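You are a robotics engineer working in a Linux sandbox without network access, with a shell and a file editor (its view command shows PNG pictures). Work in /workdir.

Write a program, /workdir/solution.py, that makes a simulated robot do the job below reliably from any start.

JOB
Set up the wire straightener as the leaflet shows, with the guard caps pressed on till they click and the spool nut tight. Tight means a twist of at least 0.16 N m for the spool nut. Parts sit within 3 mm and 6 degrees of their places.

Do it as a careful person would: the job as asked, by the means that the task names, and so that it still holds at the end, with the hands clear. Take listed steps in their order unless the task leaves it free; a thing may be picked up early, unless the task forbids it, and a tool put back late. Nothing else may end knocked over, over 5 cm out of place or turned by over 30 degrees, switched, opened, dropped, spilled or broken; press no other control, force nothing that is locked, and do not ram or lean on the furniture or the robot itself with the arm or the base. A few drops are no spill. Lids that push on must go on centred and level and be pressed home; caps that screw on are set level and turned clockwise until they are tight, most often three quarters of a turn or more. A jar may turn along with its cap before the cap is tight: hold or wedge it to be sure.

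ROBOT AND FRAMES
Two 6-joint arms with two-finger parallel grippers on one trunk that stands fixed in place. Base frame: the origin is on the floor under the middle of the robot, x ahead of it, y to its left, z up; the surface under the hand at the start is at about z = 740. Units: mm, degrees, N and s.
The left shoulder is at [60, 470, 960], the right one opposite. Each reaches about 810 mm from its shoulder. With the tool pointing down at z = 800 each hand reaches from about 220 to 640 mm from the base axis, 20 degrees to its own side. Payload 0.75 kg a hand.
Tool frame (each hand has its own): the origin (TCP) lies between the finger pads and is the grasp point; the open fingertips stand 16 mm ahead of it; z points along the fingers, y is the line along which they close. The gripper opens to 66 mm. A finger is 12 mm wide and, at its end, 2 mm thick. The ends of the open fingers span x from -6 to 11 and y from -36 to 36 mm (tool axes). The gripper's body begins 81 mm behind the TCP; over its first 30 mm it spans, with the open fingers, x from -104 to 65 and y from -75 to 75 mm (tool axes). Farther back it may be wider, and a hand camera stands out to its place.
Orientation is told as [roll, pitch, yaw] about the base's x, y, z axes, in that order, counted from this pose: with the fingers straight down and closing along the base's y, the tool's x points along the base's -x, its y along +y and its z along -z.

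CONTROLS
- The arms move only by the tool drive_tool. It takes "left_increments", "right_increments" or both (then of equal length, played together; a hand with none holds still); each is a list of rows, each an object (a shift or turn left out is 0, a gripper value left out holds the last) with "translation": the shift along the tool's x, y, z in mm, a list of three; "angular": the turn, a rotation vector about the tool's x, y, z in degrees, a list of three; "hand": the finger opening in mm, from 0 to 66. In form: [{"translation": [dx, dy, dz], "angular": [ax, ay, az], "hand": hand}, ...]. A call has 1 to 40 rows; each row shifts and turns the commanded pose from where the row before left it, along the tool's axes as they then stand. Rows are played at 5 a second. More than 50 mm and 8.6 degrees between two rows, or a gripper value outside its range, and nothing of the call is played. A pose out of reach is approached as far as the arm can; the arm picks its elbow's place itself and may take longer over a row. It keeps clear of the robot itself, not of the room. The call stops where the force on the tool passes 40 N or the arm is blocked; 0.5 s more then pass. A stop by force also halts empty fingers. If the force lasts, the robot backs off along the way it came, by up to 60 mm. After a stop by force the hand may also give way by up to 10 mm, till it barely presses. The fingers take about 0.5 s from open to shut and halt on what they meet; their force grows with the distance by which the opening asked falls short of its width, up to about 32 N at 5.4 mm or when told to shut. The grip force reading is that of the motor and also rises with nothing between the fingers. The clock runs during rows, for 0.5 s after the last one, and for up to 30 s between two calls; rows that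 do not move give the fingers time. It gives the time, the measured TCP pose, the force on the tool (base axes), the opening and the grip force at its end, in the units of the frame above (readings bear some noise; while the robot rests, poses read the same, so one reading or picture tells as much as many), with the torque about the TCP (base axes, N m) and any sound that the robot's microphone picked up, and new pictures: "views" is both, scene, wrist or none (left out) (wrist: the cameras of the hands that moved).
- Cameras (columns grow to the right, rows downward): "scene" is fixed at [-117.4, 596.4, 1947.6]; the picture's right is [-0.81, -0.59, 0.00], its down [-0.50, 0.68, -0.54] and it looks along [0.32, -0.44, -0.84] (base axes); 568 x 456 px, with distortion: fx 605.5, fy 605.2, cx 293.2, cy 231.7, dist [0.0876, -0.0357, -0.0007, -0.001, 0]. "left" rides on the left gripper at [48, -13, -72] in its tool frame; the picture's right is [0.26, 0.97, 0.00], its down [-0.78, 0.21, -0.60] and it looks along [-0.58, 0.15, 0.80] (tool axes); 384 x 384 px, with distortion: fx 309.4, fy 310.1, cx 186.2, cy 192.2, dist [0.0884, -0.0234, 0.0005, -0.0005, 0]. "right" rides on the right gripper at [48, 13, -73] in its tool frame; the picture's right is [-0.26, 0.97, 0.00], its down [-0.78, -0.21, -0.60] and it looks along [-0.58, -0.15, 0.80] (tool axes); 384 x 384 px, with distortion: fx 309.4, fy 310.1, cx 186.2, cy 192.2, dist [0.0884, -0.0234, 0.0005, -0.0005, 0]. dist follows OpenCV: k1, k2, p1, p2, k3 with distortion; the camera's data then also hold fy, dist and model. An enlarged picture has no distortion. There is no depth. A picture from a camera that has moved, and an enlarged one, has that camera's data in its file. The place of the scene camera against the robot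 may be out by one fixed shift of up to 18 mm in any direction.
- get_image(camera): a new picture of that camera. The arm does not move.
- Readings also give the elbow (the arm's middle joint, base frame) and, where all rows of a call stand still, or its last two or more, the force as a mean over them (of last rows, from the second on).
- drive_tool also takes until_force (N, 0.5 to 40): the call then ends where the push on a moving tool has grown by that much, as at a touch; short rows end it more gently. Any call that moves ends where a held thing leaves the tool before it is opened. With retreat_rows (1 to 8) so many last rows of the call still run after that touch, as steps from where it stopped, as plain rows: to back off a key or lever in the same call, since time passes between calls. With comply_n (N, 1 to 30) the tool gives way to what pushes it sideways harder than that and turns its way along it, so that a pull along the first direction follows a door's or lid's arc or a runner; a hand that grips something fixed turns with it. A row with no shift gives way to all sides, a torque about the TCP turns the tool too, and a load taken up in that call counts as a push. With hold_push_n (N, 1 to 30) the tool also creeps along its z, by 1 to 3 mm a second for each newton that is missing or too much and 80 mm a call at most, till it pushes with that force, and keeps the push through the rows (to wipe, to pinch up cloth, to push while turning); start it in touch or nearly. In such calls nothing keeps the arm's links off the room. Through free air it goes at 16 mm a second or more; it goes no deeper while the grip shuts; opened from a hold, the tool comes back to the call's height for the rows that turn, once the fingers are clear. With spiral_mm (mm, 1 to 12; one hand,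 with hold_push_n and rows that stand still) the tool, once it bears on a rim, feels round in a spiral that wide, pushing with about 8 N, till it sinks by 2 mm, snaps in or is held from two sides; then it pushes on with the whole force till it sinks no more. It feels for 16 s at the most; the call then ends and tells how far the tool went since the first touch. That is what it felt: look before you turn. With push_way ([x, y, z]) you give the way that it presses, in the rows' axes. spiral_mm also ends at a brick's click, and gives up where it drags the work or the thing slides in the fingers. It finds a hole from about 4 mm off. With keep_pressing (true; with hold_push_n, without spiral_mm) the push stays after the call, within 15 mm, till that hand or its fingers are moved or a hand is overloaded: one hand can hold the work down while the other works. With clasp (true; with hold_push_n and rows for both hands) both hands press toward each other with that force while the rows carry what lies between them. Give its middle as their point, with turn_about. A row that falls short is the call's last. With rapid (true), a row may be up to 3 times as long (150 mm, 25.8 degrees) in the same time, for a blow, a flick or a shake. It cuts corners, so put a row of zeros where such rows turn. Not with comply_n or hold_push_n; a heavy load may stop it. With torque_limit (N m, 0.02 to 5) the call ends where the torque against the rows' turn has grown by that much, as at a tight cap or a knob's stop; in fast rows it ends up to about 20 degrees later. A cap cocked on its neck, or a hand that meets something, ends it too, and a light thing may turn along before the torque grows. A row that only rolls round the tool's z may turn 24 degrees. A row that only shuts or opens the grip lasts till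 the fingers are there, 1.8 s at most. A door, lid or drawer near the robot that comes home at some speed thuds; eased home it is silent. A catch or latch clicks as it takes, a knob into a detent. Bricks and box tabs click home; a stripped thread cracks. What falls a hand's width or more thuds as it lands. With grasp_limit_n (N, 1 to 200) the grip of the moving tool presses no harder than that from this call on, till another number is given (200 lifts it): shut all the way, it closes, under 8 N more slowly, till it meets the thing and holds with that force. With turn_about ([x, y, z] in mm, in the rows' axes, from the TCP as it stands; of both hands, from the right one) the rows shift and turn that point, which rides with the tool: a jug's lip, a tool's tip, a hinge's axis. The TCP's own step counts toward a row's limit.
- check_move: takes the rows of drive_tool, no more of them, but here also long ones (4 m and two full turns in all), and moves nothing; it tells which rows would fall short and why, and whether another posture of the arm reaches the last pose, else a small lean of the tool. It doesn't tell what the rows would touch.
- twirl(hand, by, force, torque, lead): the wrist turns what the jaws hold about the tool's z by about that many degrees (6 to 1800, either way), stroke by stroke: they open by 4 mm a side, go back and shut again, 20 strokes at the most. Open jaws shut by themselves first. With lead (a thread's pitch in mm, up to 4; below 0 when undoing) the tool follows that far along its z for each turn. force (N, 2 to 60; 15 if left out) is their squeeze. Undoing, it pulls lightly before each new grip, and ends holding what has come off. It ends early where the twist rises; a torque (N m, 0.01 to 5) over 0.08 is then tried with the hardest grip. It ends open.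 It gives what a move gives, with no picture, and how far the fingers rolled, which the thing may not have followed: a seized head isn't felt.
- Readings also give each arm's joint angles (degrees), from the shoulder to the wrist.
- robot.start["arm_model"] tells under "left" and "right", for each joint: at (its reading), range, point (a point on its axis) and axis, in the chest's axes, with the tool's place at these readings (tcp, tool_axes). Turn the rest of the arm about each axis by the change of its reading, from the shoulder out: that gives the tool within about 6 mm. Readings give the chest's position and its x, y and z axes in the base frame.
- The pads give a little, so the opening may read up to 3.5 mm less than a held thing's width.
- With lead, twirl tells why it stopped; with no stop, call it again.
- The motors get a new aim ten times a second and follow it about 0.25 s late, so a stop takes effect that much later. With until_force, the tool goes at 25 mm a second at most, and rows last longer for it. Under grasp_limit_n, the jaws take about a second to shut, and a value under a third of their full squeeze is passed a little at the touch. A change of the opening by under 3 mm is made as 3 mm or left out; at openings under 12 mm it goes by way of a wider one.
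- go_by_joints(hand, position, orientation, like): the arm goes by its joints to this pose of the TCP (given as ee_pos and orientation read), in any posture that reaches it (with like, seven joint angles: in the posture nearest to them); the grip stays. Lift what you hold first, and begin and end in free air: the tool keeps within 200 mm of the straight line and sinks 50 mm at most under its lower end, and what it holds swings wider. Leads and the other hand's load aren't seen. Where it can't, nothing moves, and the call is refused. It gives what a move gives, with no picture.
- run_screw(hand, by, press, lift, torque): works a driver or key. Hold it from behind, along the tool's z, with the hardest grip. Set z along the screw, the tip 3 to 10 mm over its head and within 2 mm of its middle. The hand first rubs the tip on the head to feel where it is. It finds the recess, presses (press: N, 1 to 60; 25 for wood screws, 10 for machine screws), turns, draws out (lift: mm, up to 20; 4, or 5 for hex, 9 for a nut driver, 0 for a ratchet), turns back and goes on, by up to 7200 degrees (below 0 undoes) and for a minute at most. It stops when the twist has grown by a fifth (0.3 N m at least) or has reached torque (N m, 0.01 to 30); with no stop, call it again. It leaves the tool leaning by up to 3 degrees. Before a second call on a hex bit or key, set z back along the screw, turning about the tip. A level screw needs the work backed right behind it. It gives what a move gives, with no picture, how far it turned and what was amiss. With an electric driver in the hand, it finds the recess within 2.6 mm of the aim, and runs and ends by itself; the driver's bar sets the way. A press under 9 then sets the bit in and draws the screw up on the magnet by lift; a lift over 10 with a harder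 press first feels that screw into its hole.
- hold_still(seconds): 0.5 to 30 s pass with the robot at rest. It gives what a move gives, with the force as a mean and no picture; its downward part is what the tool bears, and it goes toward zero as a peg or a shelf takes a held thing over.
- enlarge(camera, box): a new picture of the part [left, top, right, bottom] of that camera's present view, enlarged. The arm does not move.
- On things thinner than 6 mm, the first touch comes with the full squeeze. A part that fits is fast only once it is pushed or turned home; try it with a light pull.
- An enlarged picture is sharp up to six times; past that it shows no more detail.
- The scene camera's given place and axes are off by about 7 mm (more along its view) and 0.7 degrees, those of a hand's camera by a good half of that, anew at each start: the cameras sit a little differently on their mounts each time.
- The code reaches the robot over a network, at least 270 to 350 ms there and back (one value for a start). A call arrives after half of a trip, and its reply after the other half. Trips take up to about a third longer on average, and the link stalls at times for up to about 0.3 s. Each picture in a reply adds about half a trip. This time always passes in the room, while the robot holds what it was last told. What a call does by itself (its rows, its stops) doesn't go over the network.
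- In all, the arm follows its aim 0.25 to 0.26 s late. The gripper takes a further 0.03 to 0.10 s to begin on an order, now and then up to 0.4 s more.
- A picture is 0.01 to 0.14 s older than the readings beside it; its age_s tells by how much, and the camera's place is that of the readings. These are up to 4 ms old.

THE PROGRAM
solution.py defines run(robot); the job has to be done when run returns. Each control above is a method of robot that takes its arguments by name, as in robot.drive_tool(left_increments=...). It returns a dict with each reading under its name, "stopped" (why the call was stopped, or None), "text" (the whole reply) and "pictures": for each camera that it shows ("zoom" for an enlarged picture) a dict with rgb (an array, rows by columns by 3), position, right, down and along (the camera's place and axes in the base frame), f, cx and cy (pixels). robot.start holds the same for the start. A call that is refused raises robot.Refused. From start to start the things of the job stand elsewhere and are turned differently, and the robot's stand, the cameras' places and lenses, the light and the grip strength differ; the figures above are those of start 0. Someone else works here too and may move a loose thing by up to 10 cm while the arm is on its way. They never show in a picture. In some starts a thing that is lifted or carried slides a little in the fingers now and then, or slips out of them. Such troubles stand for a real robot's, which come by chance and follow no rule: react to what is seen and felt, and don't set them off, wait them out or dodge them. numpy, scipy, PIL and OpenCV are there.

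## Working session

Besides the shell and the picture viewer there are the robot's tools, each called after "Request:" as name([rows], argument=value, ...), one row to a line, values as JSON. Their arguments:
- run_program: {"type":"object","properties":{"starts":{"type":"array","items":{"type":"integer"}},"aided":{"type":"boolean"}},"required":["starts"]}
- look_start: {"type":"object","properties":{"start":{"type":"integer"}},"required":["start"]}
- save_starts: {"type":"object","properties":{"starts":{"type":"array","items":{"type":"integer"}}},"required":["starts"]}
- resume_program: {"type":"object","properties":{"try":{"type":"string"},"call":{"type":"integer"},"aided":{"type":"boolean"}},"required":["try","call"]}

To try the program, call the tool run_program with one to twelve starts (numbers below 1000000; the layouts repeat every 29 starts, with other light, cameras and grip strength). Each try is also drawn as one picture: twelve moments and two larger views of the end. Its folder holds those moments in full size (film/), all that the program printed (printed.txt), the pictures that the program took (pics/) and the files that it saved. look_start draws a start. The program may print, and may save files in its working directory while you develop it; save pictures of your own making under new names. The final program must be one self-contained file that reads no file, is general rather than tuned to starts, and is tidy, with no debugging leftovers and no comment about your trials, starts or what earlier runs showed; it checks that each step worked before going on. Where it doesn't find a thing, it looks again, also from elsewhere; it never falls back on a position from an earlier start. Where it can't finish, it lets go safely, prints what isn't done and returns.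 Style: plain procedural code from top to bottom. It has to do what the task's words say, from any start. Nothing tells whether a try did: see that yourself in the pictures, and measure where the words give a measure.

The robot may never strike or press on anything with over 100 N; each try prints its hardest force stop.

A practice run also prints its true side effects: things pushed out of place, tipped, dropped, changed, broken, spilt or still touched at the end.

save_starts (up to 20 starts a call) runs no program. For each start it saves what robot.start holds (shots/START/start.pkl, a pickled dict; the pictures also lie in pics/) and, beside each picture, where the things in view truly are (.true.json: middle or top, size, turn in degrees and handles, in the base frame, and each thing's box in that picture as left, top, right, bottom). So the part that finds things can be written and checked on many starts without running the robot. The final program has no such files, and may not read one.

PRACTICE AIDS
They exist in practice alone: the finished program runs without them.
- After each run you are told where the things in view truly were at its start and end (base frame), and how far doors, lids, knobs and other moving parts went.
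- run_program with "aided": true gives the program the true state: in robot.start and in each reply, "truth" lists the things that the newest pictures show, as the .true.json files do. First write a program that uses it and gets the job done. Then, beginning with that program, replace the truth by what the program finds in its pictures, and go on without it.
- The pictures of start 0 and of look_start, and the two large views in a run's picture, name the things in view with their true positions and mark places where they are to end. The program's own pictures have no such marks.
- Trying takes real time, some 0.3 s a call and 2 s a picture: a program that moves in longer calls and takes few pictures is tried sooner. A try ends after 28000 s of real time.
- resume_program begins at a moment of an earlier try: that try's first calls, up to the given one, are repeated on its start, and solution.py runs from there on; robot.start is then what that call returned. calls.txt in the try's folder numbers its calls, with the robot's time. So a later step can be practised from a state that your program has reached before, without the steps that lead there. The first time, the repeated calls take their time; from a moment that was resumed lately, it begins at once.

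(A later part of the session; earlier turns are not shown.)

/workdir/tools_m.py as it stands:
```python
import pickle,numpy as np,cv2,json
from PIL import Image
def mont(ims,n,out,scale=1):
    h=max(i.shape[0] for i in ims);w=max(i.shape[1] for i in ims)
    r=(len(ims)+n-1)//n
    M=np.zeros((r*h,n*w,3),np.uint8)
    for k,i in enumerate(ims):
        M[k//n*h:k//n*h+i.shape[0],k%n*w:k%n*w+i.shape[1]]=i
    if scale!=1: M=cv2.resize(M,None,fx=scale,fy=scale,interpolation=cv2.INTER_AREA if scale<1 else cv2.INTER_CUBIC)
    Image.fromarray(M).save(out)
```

View /workdir/tmp/a.png

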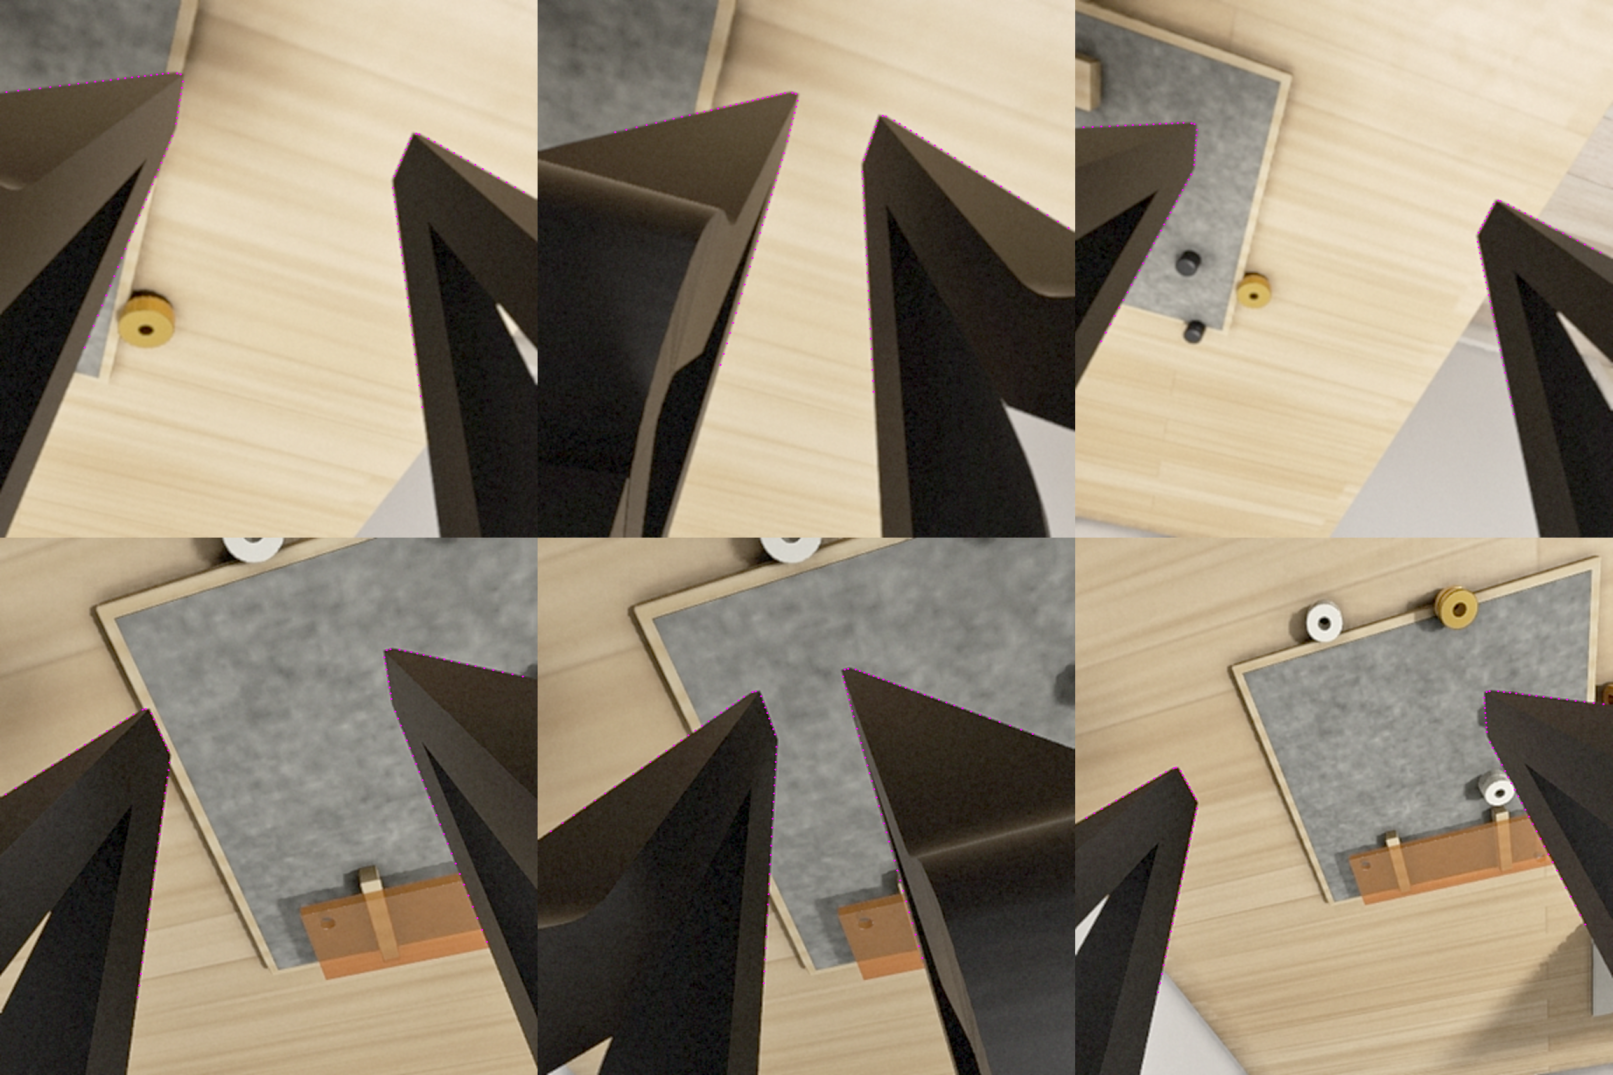

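```bash
cd /workdir && ls dev runs && cat dev/kin.py dev/x0.py
```

```text
dev:
cal_arm.py
cal_base.py
cal_fing.py
cal_parts.py
kin.py
off.py
v0.py
x0.py

runs:
002_start1
004_start3
005_start21
006_start28
007_start1
007_start17
007_start23
007_start25
007_start26
007_start8
import numpy as np
from scipy.spatial.transform import Rotation as Rot
R0=np.diag([-1.,1,-1])
def ori(o): return Rot.from_euler('xyz',o,degrees=True).as_matrix()@R0
def rotv(v): return Rot.from_rotvec(v).as_matrix()
JI=[0,1,3,4,5,6]
class Kin:
    def __init__(s,m,chest=(0,0,960)):
        s.at=np.radians(m['at'])[JI]; s.P=np.array(m['point'])[JI]+chest; s.A=np.array(m['axis'])[JI]; s.A/=np.linalg.norm(s.A,axis=1)[:,None]
        s.t=np.array(m['tcp'])+chest; s.R=Rot.from_matrix(np.array(m['tool_axes']).T).as_matrix()
    def fk(s,q):
        R=np.eye(3);t=np.zeros(3);As=[];Ps=[]
        for i in range(6):
            As.append(R@s.A[i]);Ps.append(R@s.P[i]+t)
            Q=rotv(s.A[i]*(q[i]-s.at[i])); t=t+R@(s.P[i]-Q@s.P[i]); R=R@Q
        p=R@s.t+t
        J=np.array([np.r_[np.cross(a,p-o),a] for a,o in zip(As,Ps)]).T
        return p,R@s.R,J
    def ik(s,p,R,q):
        q=q.copy()
        for _ in range(20):
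            a,A,J=s.fk(q); e=np.r_[p-a,Rot.from_matrix(R@A.T).as_rotvec()]
            if np.abs(e[:3]).max()<1e-4 and np.abs(e[3:]).max()<1e-6: break
            d=np.linalg.solve(J,e); q+=d*min(1,0.3/np.abs(d).max())
        return q
import numpy as np, pickle, time, cv2
from scipy.spatial.transform import Rotation as Rot
R0=np.diag([-1.,1,-1])
LOG=[]
def ori(o): return Rot.from_euler('xyz',o,degrees=True).as_matrix()@R0
class Lg:
    def __init__(s,r):
        s.r=r; s.start=r.start; s.Refused=r.Refused; s.last=dict(r.start); LOG.append(('start',{},r.start))
    def __getattr__(s,n):
        def f(**k):
            o=getattr(s.r,n)(**k); LOG.append((n,k,o)); s.last.update(o); return o
        return f
CMD={}
def pose(rb,h): return np.array(rb.last[h+'_ee_pos']),ori(rb.last[h+'_orientation'])
def rows(p0,Ra,p1,Rb,step=30,ang=7,n=None,hand=None):
    rv=Rot.from_matrix(Ra.T@Rb).as_rotvec()
    n=n or max(1,int(np.ceil(max(np.linalg.norm(p1-p0)/step,np.degrees(np.linalg.norm(rv))/ang))))
    out=[];R=Ra
    for i in range(n):
        r={'translation':list(map(float,R.T@(p1-p0)/n)),'angular':list(map(float,np.degrees(rv)/n))}
        if hand is not None: r['hand']=hand
        out.append(r); R=R@Rot.from_rotvec(rv/n).as_matrix()
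    return out
def go(rb,h,p,R,step=30,hand=None,**k):
    p=np.array(p,float)
    if h not in CMD: CMD[h]=pose(rb,h)
    o=rb.drive_tool(**{h+'_increments':rows(*CMD[h],p,R,step,hand=hand)},**k)
    CMD[h]=(p,R)
    q,Q=pose(rb,h)
    print(len(LOG)-1,h,'cmd',np.round(p,1),'err',np.round(q-p,1),'rot',np.round(np.degrees(Rot.from_matrix(Q@R.T).as_rotvec()),1),'F',o[h+'_wrist_force'],'w',o[h+'_gripper_width'],o[h+'_finger_force'],o['stopped'],'t',o['clock'])
    return o
def tool(yaw,tilt=0):
    return Rot.from_euler('ZY',[yaw,-tilt],degrees=True).as_matrix()@R0
def run(robot):
    rb=Lg(robot); t=time.time()
    try: main(rb)
    finally:
        pickle.dump(LOG,open('log.pkl','wb')); print('real',time.time()-t)
```

```bash
cd /workdir && cat dev/v0.py dev/off.py
```

```text
import cv2
import numpy as np
from scipy.spatial.transform import Rotation

def unit(v):
    v = np.asarray(v, float)
    return v / (np.linalg.norm(v, axis=-1, keepdims=True) + 1e-12)

def frame(rot=None, pos=(0, 0, 0)):
    out = np.eye(4)
    if rot is not None:
        out[:3, :3] = rot
    out[:3, 3] = pos
    return out

def turn(vec):
    return cv2.Rodrigues(np.asarray(vec, float))[0]

def turn_of(rot):
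    return Rotation.from_matrix(rot[:3, :3]).as_rotvec()

def inv(t):
    return frame(t[:3, :3].T, -t[:3, :3].T @ t[:3, 3])

def carry(t, pts):
    return np.asarray(pts, float) @ t[:3, :3].T + t[:3, 3]

def nudge(t, d):
    return t @ frame(turn(d[3:]), d[:3])

def gap(a, b):
    d = inv(a) @ b
    return np.r_[d[:3, 3], turn_of(d)]

def pixels(pic, pts):
    z = np.maximum(pts[..., 2:], 1.0)
    return pts[..., :2] / z * pic["f"] + pic["c"]

def sample(img, uv):
    flat = np.float32(uv).reshape(-1, uv.shape[-2], 2)
    out = cv2.remap(img, flat, None, cv2.INTER_LINEAR, borderMode=cv2.BORDER_REPLICATE)
    return out.reshape(uv.shape[:-1] + img.shape[2:])

def edge_rows(pts, along, outward, tint, weight=1.0):
    n = len(pts)
    return np.hstack([pts] + [np.broadcast_to(v, (n, 3)) for v in (along, outward, tint)] + [np.full((n, 1), weight)])

def line_edge(a, b, outward, tint, step, weight=1.0):
    a, b = np.array(a, float), np.array(b, float)
    n = max(2, int(np.linalg.norm(b - a) / step))
    return edge_rows(a + np.outer((np.arange(n) + 0.5) / n, b - a), unit(b - a), outward, tint, weight)

def circle_edge(centre, radius, n, tint, weight=1.0):
    phi = (np.arange(n) + 0.5) * 2 * np.pi / n
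    out = np.c_[np.cos(phi), np.sin(phi), np.zeros(n)]
    return edge_rows(centre + radius * out, np.c_[-out[:, 1], out[:, 0], out[:, 2]], out, tint, weight)

def box_edges(x, y, z, hx, hy, tint, step, weight=1.0):
    return [line_edge((x + a * hx - b * hx, y + b * hy + a * hy, z), (x + a * hx + b * hx, y + b * hy - a * hy, z), (a, b, 0), tint, step, weight)
            for a, b in ((1, 0), (-1, 0), (0, 1), (0, -1))]

def hidden(pts, eye, drums):
    """Which points an upright drum (x, y, radius, foot, top) hides from the eye."""
    out = np.zeros(len(pts), bool)
    ray = eye - pts
    dz = np.where(np.abs(ray[:, 2]) < 1e-6, 1e-6, ray[:, 2])
    flat = (ray[:, :2] ** 2).sum(1) + 1e-9
    for x, y, r, z0, z1 in drums:
        ta, tb = (z0 - pts[:, 2]) / dz, (z1 - pts[:, 2]) / dz
        lo, hi = np.maximum(np.minimum(ta, tb), 0), np.minimum(np.maximum(ta, tb), 1)
        rel = pts[:, :2] - (x, y)
        t = np.clip(-(rel * ray[:, :2]).sum(1) / flat, lo, hi)
        out |= (hi > lo) & (((rel + t[:, None] * ray[:, :2]) ** 2).sum(1) < r * r)
    return out

def view_edges(pic, pose, rows):
    """Edges in the picture: which are in view, their pixels and their outward normals."""
    pts = carry(pose, rows[:, :3])
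    uv = pixels(pic, pts)
    along = unit(pixels(pic, pts + 0.1 * rows[:, 3:6] @ pose[:3, :3].T) - uv)
    normal = along[:, ::-1] * (1, -1)
    side = ((pixels(pic, pts + 0.1 * rows[:, 6:9] @ pose[:3, :3].T) - uv) * normal).sum(1)
    normal *= np.where(side < 0, -1, 1)[:, None]
    h, w = pic["free"].shape
    keep = (pts[:, 2] > 20) & (uv > 3).all(1) & (uv < (w - 4, h - 4)).all(1)
    keep[keep] = pic["free"][uv[keep, 1].astype(int), uv[keep, 0].astype(int)] > 0
    return keep, uv, normal

def edge_strength(pic, uv, normal, tint):
    """Contrast across each edge, at pixels uv (edges by places by 2)."""
    step = -(sample(pic["gx"], uv) * normal[:, None, :1] + sample(pic["gy"], uv) * normal[:, None, 1:])
    signed = np.maximum((step * unit(tint)[:, None]).sum(2), 0)
    return np.where(np.abs(tint).sum(1)[:, None] > 0, signed, np.linalg.norm(step, axis=2))

def prepare(rgb, f, c):
    img = np.float32(rgb)
    soft = cv2.GaussianBlur(img, (0, 0), 1.0)
    return {"rgb": img, "f": f, "c": np.array(c, float), "free": np.ones(rgb.shape[:2], np.uint8),
            "gain": 100 / (cv2.GaussianBlur(img.mean(2), (0, 0), 5) + 12),
            "gx": cv2.Sobel(soft, -1, 1, 0, scale=1 / 8), "gy": cv2.Sobel(soft, -1, 0, 1, scale=1 / 8)}

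def slopes(pic, pose, pts, normal):
    """How far each edge moves along its normal for a small move of the model."""
    cam = carry(pose, pts)
    g = np.c_[normal, -(normal * cam[:, :2]).sum(1) / cam[:, 2]] * pic["f"] / cam[:, 2:] @ pose[:3, :3]
    return np.c_[g, np.cross(pts, g)]

def match(pic, uv, normal, tint, reach):
    steps = np.arange(-np.ceil(2 * reach + 1), np.ceil(2 * reach + 1) + 0.1, 0.5)
    power = edge_strength(pic, uv[:, None] + steps[:, None] * normal[:, None], normal, tint) * sample(pic["gain"], uv[:, None])
    peak = (power[:, 1:-1] >= power[:, :-2]) & (power[:, 1:-1] > power[:, 2:])
    mid = power[:, 1:-1]
    worth = peak * mid / (mid + 8) * np.exp(-0.5 * (steps[1:-1] / (1.3 * reach)) ** 2)
    k = worth.argmax(1) + 1
    i = np.arange(len(k))
    wide = cv2.blur(np.float32(power), (3, 1))
    a, b, c = wide[i, k - 1], wide[i, k], wide[i, k + 1]
    off = steps[k] + 0.5 * np.clip(0.5 * (a - c) / np.minimum(a - 2 * b + c, -1e-6), -1, 1)
    strong = power[i, k] ** 2
    return off, (worth.max(1) > 0) * strong / (strong + 6)

def fit(pic, model, pose, spread, reach, prior=None):
    """Fit a model's edges to a picture. Poses are in the camera's frame, spread in the model's."""
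    prior = pose if prior is None else prior
    stiff = np.diag(1 / np.asarray(spread, float) ** 2) if np.ndim(spread) == 1 else np.linalg.inv(spread)
    for radius in [r for r in (16, 11, 8, 5.5, 4, 2.8, 2) if r < reach] + [1.5, 1.5]:
        rows = model(inv(pose)[:3, 3])
        keep, uv, normal = view_edges(pic, pose, rows)
        if keep.sum() < 8:
            return {"pose": prior, "score": 0.0, "count": 0, "info": np.zeros((6, 6))}
        rows, uv, normal = rows[keep], uv[keep], normal[keep]
        off, trust = match(pic, uv, normal, rows[:, 9:12], radius)
        jac = slopes(pic, pose, rows[:, :3], normal)
        move = np.zeros(6)
        for width in (1.0, 0.7, 0.5, 0.45):
            w = trust * rows[:, 12] / (1 + ((off - jac @ move) / (width * radius)) ** 2) ** 2
            info = jac.T @ (jac * w[:, None]) / (0.5 * radius) ** 2
            move = np.linalg.solve(info + stiff, jac.T @ (w * off) / (0.5 * radius) ** 2 + stiff @ gap(pose, prior))
        pose = nudge(pose, move)
    good = trust * np.exp(-0.5 * ((off - jac @ move) / 1.2) ** 2)
    return {"pose": pose, "score": float(good @ rows[:, 12] / rows[:, 12].sum()), "count": float(good.sum()), "info": info,
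            "dbg": (keep, uv, normal, off, w, jac, move)}

def seek(pic, model, pose, reach, twists=(0,), scales=(1,)):
    """Slide, twist and scale a model over the picture to where its edges fit best."""
    rows = model(inv(pose)[:3, 3])
    keep, uv, normal = view_edges(pic, pose, rows)
    if keep.sum() < 8:
        return pose
    pick = np.flatnonzero(keep)[::max(1, keep.sum() // 120)]
    rows, uv, normal = rows[pick], uv[pick], normal[pick]
    pitch = max(1.5, reach / 14)
    blur = {k: cv2.GaussianBlur(pic[k] * (pic["gain"] * pic["free"])[..., None], (0, 0), pitch * 0.7) * pitch for k in ("gx", "gy")}
    line = np.arange(-np.ceil(reach / pitch), np.ceil(reach / pitch) + 1) * pitch
    shifts = np.stack(np.meshgrid(line, line), -1).reshape(-1, 2)
    mid = carry(pose, rows[:, :3].mean(0))
    best = (-1, pose)
    for twist in twists:
        for scale in scales:
            spin = turn(unit(mid) * np.radians(twist))
            moved = frame(spin, mid / scale - spin @ mid) @ pose
            _, uv, normal = view_edges(pic, moved, rows)
            power = edge_strength(blur, uv[:, None] + shifts, normal, rows[:, 9:12])
            total = rows[:, 12] @ (power / (power + 8)) * (1 - 0.1 * (shifts ** 2).sum(1) / reach ** 2)
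            if total.max() > best[0]:
                aim = unit(np.r_[pixels(pic, mid) + shifts[total.argmax()] - pic["c"], pic["f"]])
                best = (total.max(), frame(turn(np.cross(unit(mid), aim))) @ moved)
    return best[1]

ANY = (0, 0, 0)

def lathe_edges(profile, creases, eye, n=64):
    """Visible edges of a turned part; its profile (radius, height) runs from the lower bore out, up and in."""
    profile = np.array(profile, float)
    run = np.diff(profile, axis=0)
    face = unit(np.c_[run[:, 1], -run[:, 0]])
    drums = [(0, 0, min(a[0], b[0]) - 0.15, a[1] + 0.05, b[1] - 0.05) for a, b in zip(profile, profile[1:]) if b[1] - a[1] > 1]
    rows = []
    for j, (r, z) in enumerate(profile):
        if r == 0:
            continue
        ring = circle_edge((0, 0, z), r, n if 0 < j < len(run) else n // 2, ANY)
        ray = eye - ring[:, :3]
        ray = np.c_[(ray * ring[:, 6:9]).sum(1), ray[:, 2]]
        before, after = face[max(j - 1, 0)], face[min(j, len(run) - 1)]
        front = np.c_[ray @ before > 0, ray @ after > 0]
        if j in (0, len(run)):
            rows.append(ring[unit(ray) @ before > 0.15])
        elif before[0] * after[1] > before[1] * after[0]:
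            out = unit(before + after)
            ring[:, 6:9] = ring[:, 6:9] * out[0] + (0, 0, out[1])
            rows.append(ring[front.sum(1) == 1])
            if j in creases:
                ring[:, 12] = 0.4
                rows.append(ring[front.all(1)])
    far = np.hypot(eye[0], eye[1])
    for a, b in zip(profile, profile[1:]):
        if b[1] - a[1] > 2 and far > a[0] + 1:
            for sign in (1, -1):
                phi = np.arctan2(eye[1], eye[0]) + sign * np.arccos(a[0] / far)
                out = np.array([np.cos(phi), np.sin(phi), 0])
                rows.append(line_edge(out * a[0] + (0, 0, a[1]), out * b[0] + (0, 0, b[1]), out, ANY, 1.3 * profile[:, 0].max() * 2 * np.pi / n))
    rows = np.vstack(rows)
    return rows[~hidden(rows[:, :3], eye, drums)]

def prism_edges(outline, half, eye, step):
    """Visible edges of a plate: a convex outline (anticlockwise in x, y) between z = -half and half."""
    outline = np.c_[outline, np.zeros(len(outline))]
    ahead = np.roll(outline, -1, 0)
    face = unit(np.cross(ahead - outline, (0, 0, 1)))
    front = ((eye - outline) * face).sum(1) > 0
    rows = []
    for k, (a, b, out) in enumerate(zip(outline, ahead, face)):
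        for sign in (1, -1):
            lift, shown = np.array([0, 0, sign * half]), eye[2] * sign > half
            if shown or front[k]:
                rows.append(line_edge(a + lift, b + lift, out + unit(lift), ANY, step, 0.3 if shown and front[k] else 1))
        if front[k] != front[k - 1]:
            rows.append(line_edge(a - (0, 0, half), a + (0, 0, half), out + face[k - 1], ANY, step))
    return rows
import sys,pickle,json;sys.path[:0]=['/workdir','/workdir/dev']
from v0 import *
from kin import ori,Kin,JI
from tools_m import mont
np.set_printoptions(precision=2,suppress=True,linewidth=180)
def load(path):
    L=pickle.load(open(path+'/log.pkl','rb')); last={}; out=[]
    for i,(n,k,o) in enumerate(L):
        if n=='truth': continue
        last.update({a:b for a,b in o.items() if a!='pictures'})
        if n=='enlarge' and k['camera']!='scene':
            z=o['pictures']['zoom'];h=k['camera']
            p=prepare(z['rgb'],z['f'],(z['cx'],z['cy']))
            p.update(i=i,h=h,tag=k.get('tag'),C=frame(Rotation.from_matrix(np.array([z['right'],z['down'],z['along']]).T).as_matrix(),z['position']),E=frame(ori(last[h+'_orientation']),last[h+'_ee_pos']),q=np.array(last[h+'_joint angles'])[JI],w=last[h+'_gripper_width'],F=last[h+'_wrist_force'],Tq=last[h+'_ft_torque'])
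            out.append(p)
    return L,out
def draw(pic,pose,rows,res=None,s=2,gam=1):
    im=cv2.resize(np.uint8((pic['rgb']/255)**gam*255),None,fx=s,fy=s,interpolation=cv2.INTER_CUBIC)
    keep,uv,n=view_edges(pic,pose,rows)
    for u in uv[keep]: cv2.circle(im,tuple(np.int32((u*s+(s-1)/2)*16)),14,(255,0,255),-1,cv2.LINE_AA,4)
    return im
def darkmask(p):
    m=np.uint8(cv2.GaussianBlur(p['rgb'].max(2),(0,0),1.5)<45); n,l,st,_=cv2.connectedComponentsWithStats(m)
    big=np.isin(l,[i for i in range(1,n) if st[i,4]>3000])
    p['free']=1-cv2.dilate(np.uint8(big),np.ones((9,9),np.uint8))
```

```bash
cd /workdir && cat dev/cal_base.py dev/cal_parts.py
```

```text
from off import *
G={'hx': 160.0, 'hy': 45.0, 'lx': 10, 'ly': -36, 'lhx': 50, 'lhy': 5.5, 's1': -72, 's2': 142.5, 'sy': 0, 'shx': 2.7, 'shy': 6.2, 'p1x': -12., 'p1y': 10.5, 'p2x': 32, 'p2y': 10.5, 'p3x': 76, 'p3y': 10.5, 'p4x': 10, 'p4y': -10.5, 'p5x': 54, 'p5y': -10.5, 'pr': 7., 'pz': 12.5, 'tr': 2.8, 'tz': 30.5, 'g1x': -40, 'g1y': 18, 'g2x': 104, 'g2y': -18, 'gr': 7., 'gz': 32, 'gtr': 2.4, 'gtz': 48, 'spx': -125, 'spy': 0, 'sr': 2.8, 'sz': 58}
def rowsall(g,eye):
    W=(1,0.3,0.5)
    R=[]
    for e in box_edges(0,0,0,g['hx'],g['hy'],(-1,0.3,0),3.0001):
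        if (eye-e[0,:3])@e[0,6:9]>0: e[:,9:12]=(0,1,1); e[:,12]=0.3
        R.append(e)
    def bx(x,y,hx,hy,t,n1,n2):
        return [edge_rows(np.array([x+a*hx,y+b*hy,0])+np.outer((np.arange(n)+1)/(n+1)*2-1,[b*hx,a*hy,0]),(b,a,0),(a,b,0),t) for a,b,n in ((1,0,n2),(-1,0,n2),(0,1,n1),(0,-1,n1))]
    R+=bx(g['lx'],g['ly'],g['lhx'],g['lhy'],W,30,4)
    for s in('s1','s2'): R+=bx(g[s],g['sy'],g['shx'],g['shy'],(0,-1,-1),3,6)
    D=[]
    for i in range(1,6):
        x,y=g[f'p{i}x'],g[f'p{i}y']
        R+=[circle_edge((x,y,g['pz']),g['pr'],24,W),circle_edge((x,y,g['tz']),g['tr'],12,W)]
        D+=[(x,y,7.6,0,g['pz']-.5),(x,y,4.7,g['pz'],g['tz']-.5)]
    for i in (1,2):
        x,y=g[f'g{i}x'],g[f'g{i}y']
        R+=[circle_edge((x,y,g['gz']),g['gr'],24,W),circle_edge((x,y,g['gtz']),g['gtr'],12,W)]
        D+=[(x,y,7.6,0,g['gz']-.5),(x,y,4.7,g['gz'],g['gtz']-.5)]
    R.append(circle_edge((g['spx'],g['spy'],g['sz']),g['sr'],12,W)); D.append((g['spx'],0,6,0,g['sz']-.5))
    R=np.vstack(R)
    return R,~hidden(R[:,:3],eye,D)
def model(eye):
    R,v=rowsall(G,eye); return R[v]
if __name__=='__main__':
    P=[]
    for s in (1,23,8,17,25,26):
        L,ps=load(f'runs/007_start{s}')
        b=[x for x in L[-1][2] if 'base' in x['name']][0]
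        B=frame(turn([0,0,np.radians(b['yaw'])]),[*b['centre'][:2],760])
        for p in ps:
            if p['tag']=='base' and (p['h']=='left' or s in(1,23)):
                darkmask(p); p['B']=B;p['s']=s
                T=seek(p,model,inv(p['C'])@B,40,(-4,-2,0,2,4),(0.93,1,1.07))
                p['r']=fit(p,model,T,[20,20,20,.1,.1,.1],9); P.append(p)
    keys=[k for k in G if k not in('hx','hy')]
    for it in range(7):
        H=np.eye(len(keys))*0.05;g=np.zeros(len(keys)); med=np.median([p['r']['score'] for p in P])
        for p in P:
            p['r']=r=fit(p,model,p['r']['pose'],[20,20,20,.1,.1,.1],5)
            if r['score']<med*0.9: continue
            T=r['pose'];eye=inv(T)[:3,3];R,v=rowsall(G,eye)
            keep,uv,n=view_edges(p,T,R); keep&=v; R=R[keep];uv=uv[keep];n=n[keep]
            rad=[3,3,2,2,1.5,1.5,1.5][it]
            off,tr=match(p,uv,n,R[:,9:12],rad); w=tr*R[:,12]/(1+(off/(rad*.6))**2)**2
            Jp=slopes(p,T,R[:,:3],n)
            Jg=np.array([(((rowsall({**G,k:G[k]+.01},eye)[0][keep,:3]-R[:,:3])/.01)*Jp[:,:3]).sum(1) for k in keys]).T
            A=np.linalg.solve(Jp.T@(Jp*w[:,None])+1e-4*np.eye(6),(Jp*w[:,None]).T); Jr=Jg-Jp@(A@Jg); o=off-Jp@(A@off)
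            H+=Jr.T@(Jr*w[:,None]);g+=Jr.T@(w*o)
        d=np.linalg.solve(H,g)
        for k,x in zip(keys,d): G[k]+=x
        print(it,round(med,3),np.abs(d).max())
    print({k:round(float(v),2) for k,v in G.items()})
    print(np.array([p['r']['score'] for p in P]))
    pickle.dump([{k:(p[k] if k!='r' else {a:b for a,b in p[k].items() if a!='dbg'}) for k in('s','h','r','B','C','E','q','F','Tq')} for p in P],open('tmp/basefits.pkl','wb'))
    for p in P[:35]:
        Ct=p['B']@inv(p['r']['pose']); Et=Ct@inv(p['C'])@p['E']; j=np.radians(p['q'][0])*(-1 if p['h']=='left' else 1); Z=turn([0,0,j])
        print(p['s'],p['h'],p['q'].round(0),'dp',Z.T@(Et[:3,3]-p['E'][:3,3]),'dr',Z.T@np.degrees(turn_of(Et[:3,:3]@p['E'][:3,:3].T)),round(p['r']['score'],2))
from off import *
from cal_base import darkmask
def roller(g): return [(g['b'],-9),(11-g['c'],-9),(11,-9+g['c']),(11,-g['g']),(10,0),(11,g['g']),(11,9-g['c']),(11-g['c'],9),(g['b'],9)],(1,3,5,7)
def ring(g): return [(g['b'],-g['h']),(20,-g['h']),(20,g['h']),(g['b'],g['h'])],(1,2)
def spool(g): return [(g['b'],-17),(27-g['c'],-17),(27,-17+g['c']),(27,-17+g['f']),(g['w'],-17+g['f']),(g['w'],17-g['f']),(27,17-g['f']),(27,17-g['c']),(27-g['c'],17),(g['b'],17)],(1,8)
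def nut(g): return [(g['b'],-8),(g['k'],-8),(g['k'],g['z']),(g['r'],g['z']),(g['r'],8),(g['b'],8)],(1,3,4)
def cap(g): return [(g['b'],-8),(9,-8),(9,8-g['c']),(9-.3*g['c'],8-.3*g['c']),(9-g['c'],8),(0,8)],(1,)
def guide(g,eye):
    phi=np.radians(np.arange(0,181,15)); o=np.r_[np.c_[9*np.cos(phi),g['h']-9+9*np.sin(phi)],[[-9,0],[9,0]]]
    rows=prism_edges(o,g['t'],eye,1.3)
    s=np.sign(eye[2])
    if abs(unit(eye)[2])>0.3: rows.append(circle_edge((0,g['e'],s*g['et']),g['er'],24,(1,0,0)))
    return np.vstack(rows)
def guard(g,eye):
    rows=prism_edges([[84,28],[-84,28],[-84,-28],[84,-28]],g['t'],eye,3)
    rows+=[circle_edge((s*g['x'],-s*g['y'],3),g['r'],24,ANY) for s in(1,-1)]
    return np.vstack(rows)
L_=lambda f:(lambda g,eye:lathe_edges(*f(g),eye))
M={'roller':(L_(roller),dict(b=4.25,c=.5,g=1.3)),'ring':(L_(ring),dict(b=5.5,h=5)),'spool':(L_(spool),dict(b=5.5,c=.5,f=3,w=25)),'nut':(L_(nut),dict(b=4.1,k=8,z=-2,r=14.3)),
   'cap':(L_(cap),dict(b=3.8,c=2)),'guide':(guide,dict(h=32,t=3.5,e=22,et=4,er=4.5)),'guard':(guard,dict(t=3,x=72,y=18,r=4.5))}
P={k:[] for k in M}
for s in (1,23,8,17,25,26):
    L,ps=load(f'runs/007_start{s}')
    for p in ps:
        x=p['tag']
        if isinstance(x,dict) and (p['h']=='left' or s in(1,23)):
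            k=x['name'].split()[1]; darkmask(p); p['s']=s
            if k in('cap','spool'): p['free'][:]=1
            Rz=turn([0,0,np.radians(x['yaw'])])
            if k=='guide': H=[frame(Rz@np.array([[0,0,1],[1,0,0],[0,1,0]]),np.array(x['centre'])-[0,0,10])]
            elif x['tilt'] in(0,180): H=[frame(Rz@turn([np.radians(x['tilt']),0,0]),x['centre'])]
            else: H=[frame(turn(np.radians(x['tilt'])*np.array([np.cos(a),np.sin(a),0])),x['centre']) for a in np.arange(12)*np.pi/6]
            m=lambda e:M[k][0](M[k][1],e)
            rs=[fit(p,m,seek(p,m,inv(p['C'])@h,70 if k!='guard' else 30,(0,) if k not in('guide','guard') else(-4,0,4),(.94,1,1.06)),[8,8,8,.1,.1,.1],9) for h in H]
            p['r']=max(rs,key=lambda r:r['score']); P[k].append(p)
ims=[]
for k,(f,G) in M.items():
    keys=list(G)
    for it in range(6):
        H=np.eye(len(keys))*0.5;g=np.zeros(len(keys)); m=lambda e:f(G,e); med=np.median([p['r']['score'] for p in P[k]])
        for p in P[k]:
            p['r']=r=fit(p,m,p['r']['pose'],[8,8,8,.1,.1,.1],5)
            if r['score']<med*.85: continue
            T=r['pose'];eye=inv(T)[:3,3];R=m(eye)
            keep,uv,n=view_edges(p,T,R); R=R[keep];uv=uv[keep];n=n[keep]
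            rad=[5,4,3,2,1.5,1.5][it]
            off,tr=match(p,uv,n,R[:,9:12],rad); w=tr*R[:,12]/(1+(off/(rad*.6))**2)**2
            Jp=slopes(p,T,R[:,:3],n); Jg=[]
            for kk in keys:
                R2=f({**G,kk:G[kk]+1e-4},eye); d=R2[np.linalg.norm(R2[None,:,:3]-R[:,None,:3],axis=2).argmin(1),:3]-R[:,:3]; d[np.linalg.norm(d,axis=1)>1e-3]=0
                Jg.append((d/1e-4*Jp[:,:3]).sum(1))
            Jg=np.array(Jg).T
            A=np.linalg.solve(Jp.T@(Jp*w[:,None])+1e-2*np.eye(6),(Jp*w[:,None]).T); Jr=Jg-Jp@(A@Jg); o=off-Jp@(A@off)
            H+=Jr.T@(Jr*w[:,None]);g+=Jr.T@(w*o)
        for kk,x in zip(keys,np.linalg.solve(H,g)): G[kk]+=x
    print(k,{a:round(float(b),2) for a,b in G.items()},np.array([p['r']['score'] for p in P[k]]))
    Q=sorted(P[k],key=lambda p:p['r']['score'])
    for p in (Q[0],Q[len(Q)//2],Q[-1]):
        im=draw(p,p['r']['pose'],f(G,inv(p['r']['pose'])[:3,3]),s=2,gam=.7); c=np.int32(np.clip(pixels(p,p['r']['pose'][:3,3]),110,274))*2
        ims.append(cv2.resize(im[c[1]-220:c[1]+220,c[0]-220:c[0]+220] if k not in('guard','spool') else im,(300,300),interpolation=cv2.INTER_AREA))
mont(ims,6,'tmp/a.png')
pickle.dump([{k:(p[k] if k!='r' else {a:b for a,b in p[k].items() if a!='dbg'}) for k in('s','h','r','tag','C','E','q','F','Tq')} for kk in P for p in P[kk]],open('tmp/partfits.pkl','wb'))
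```

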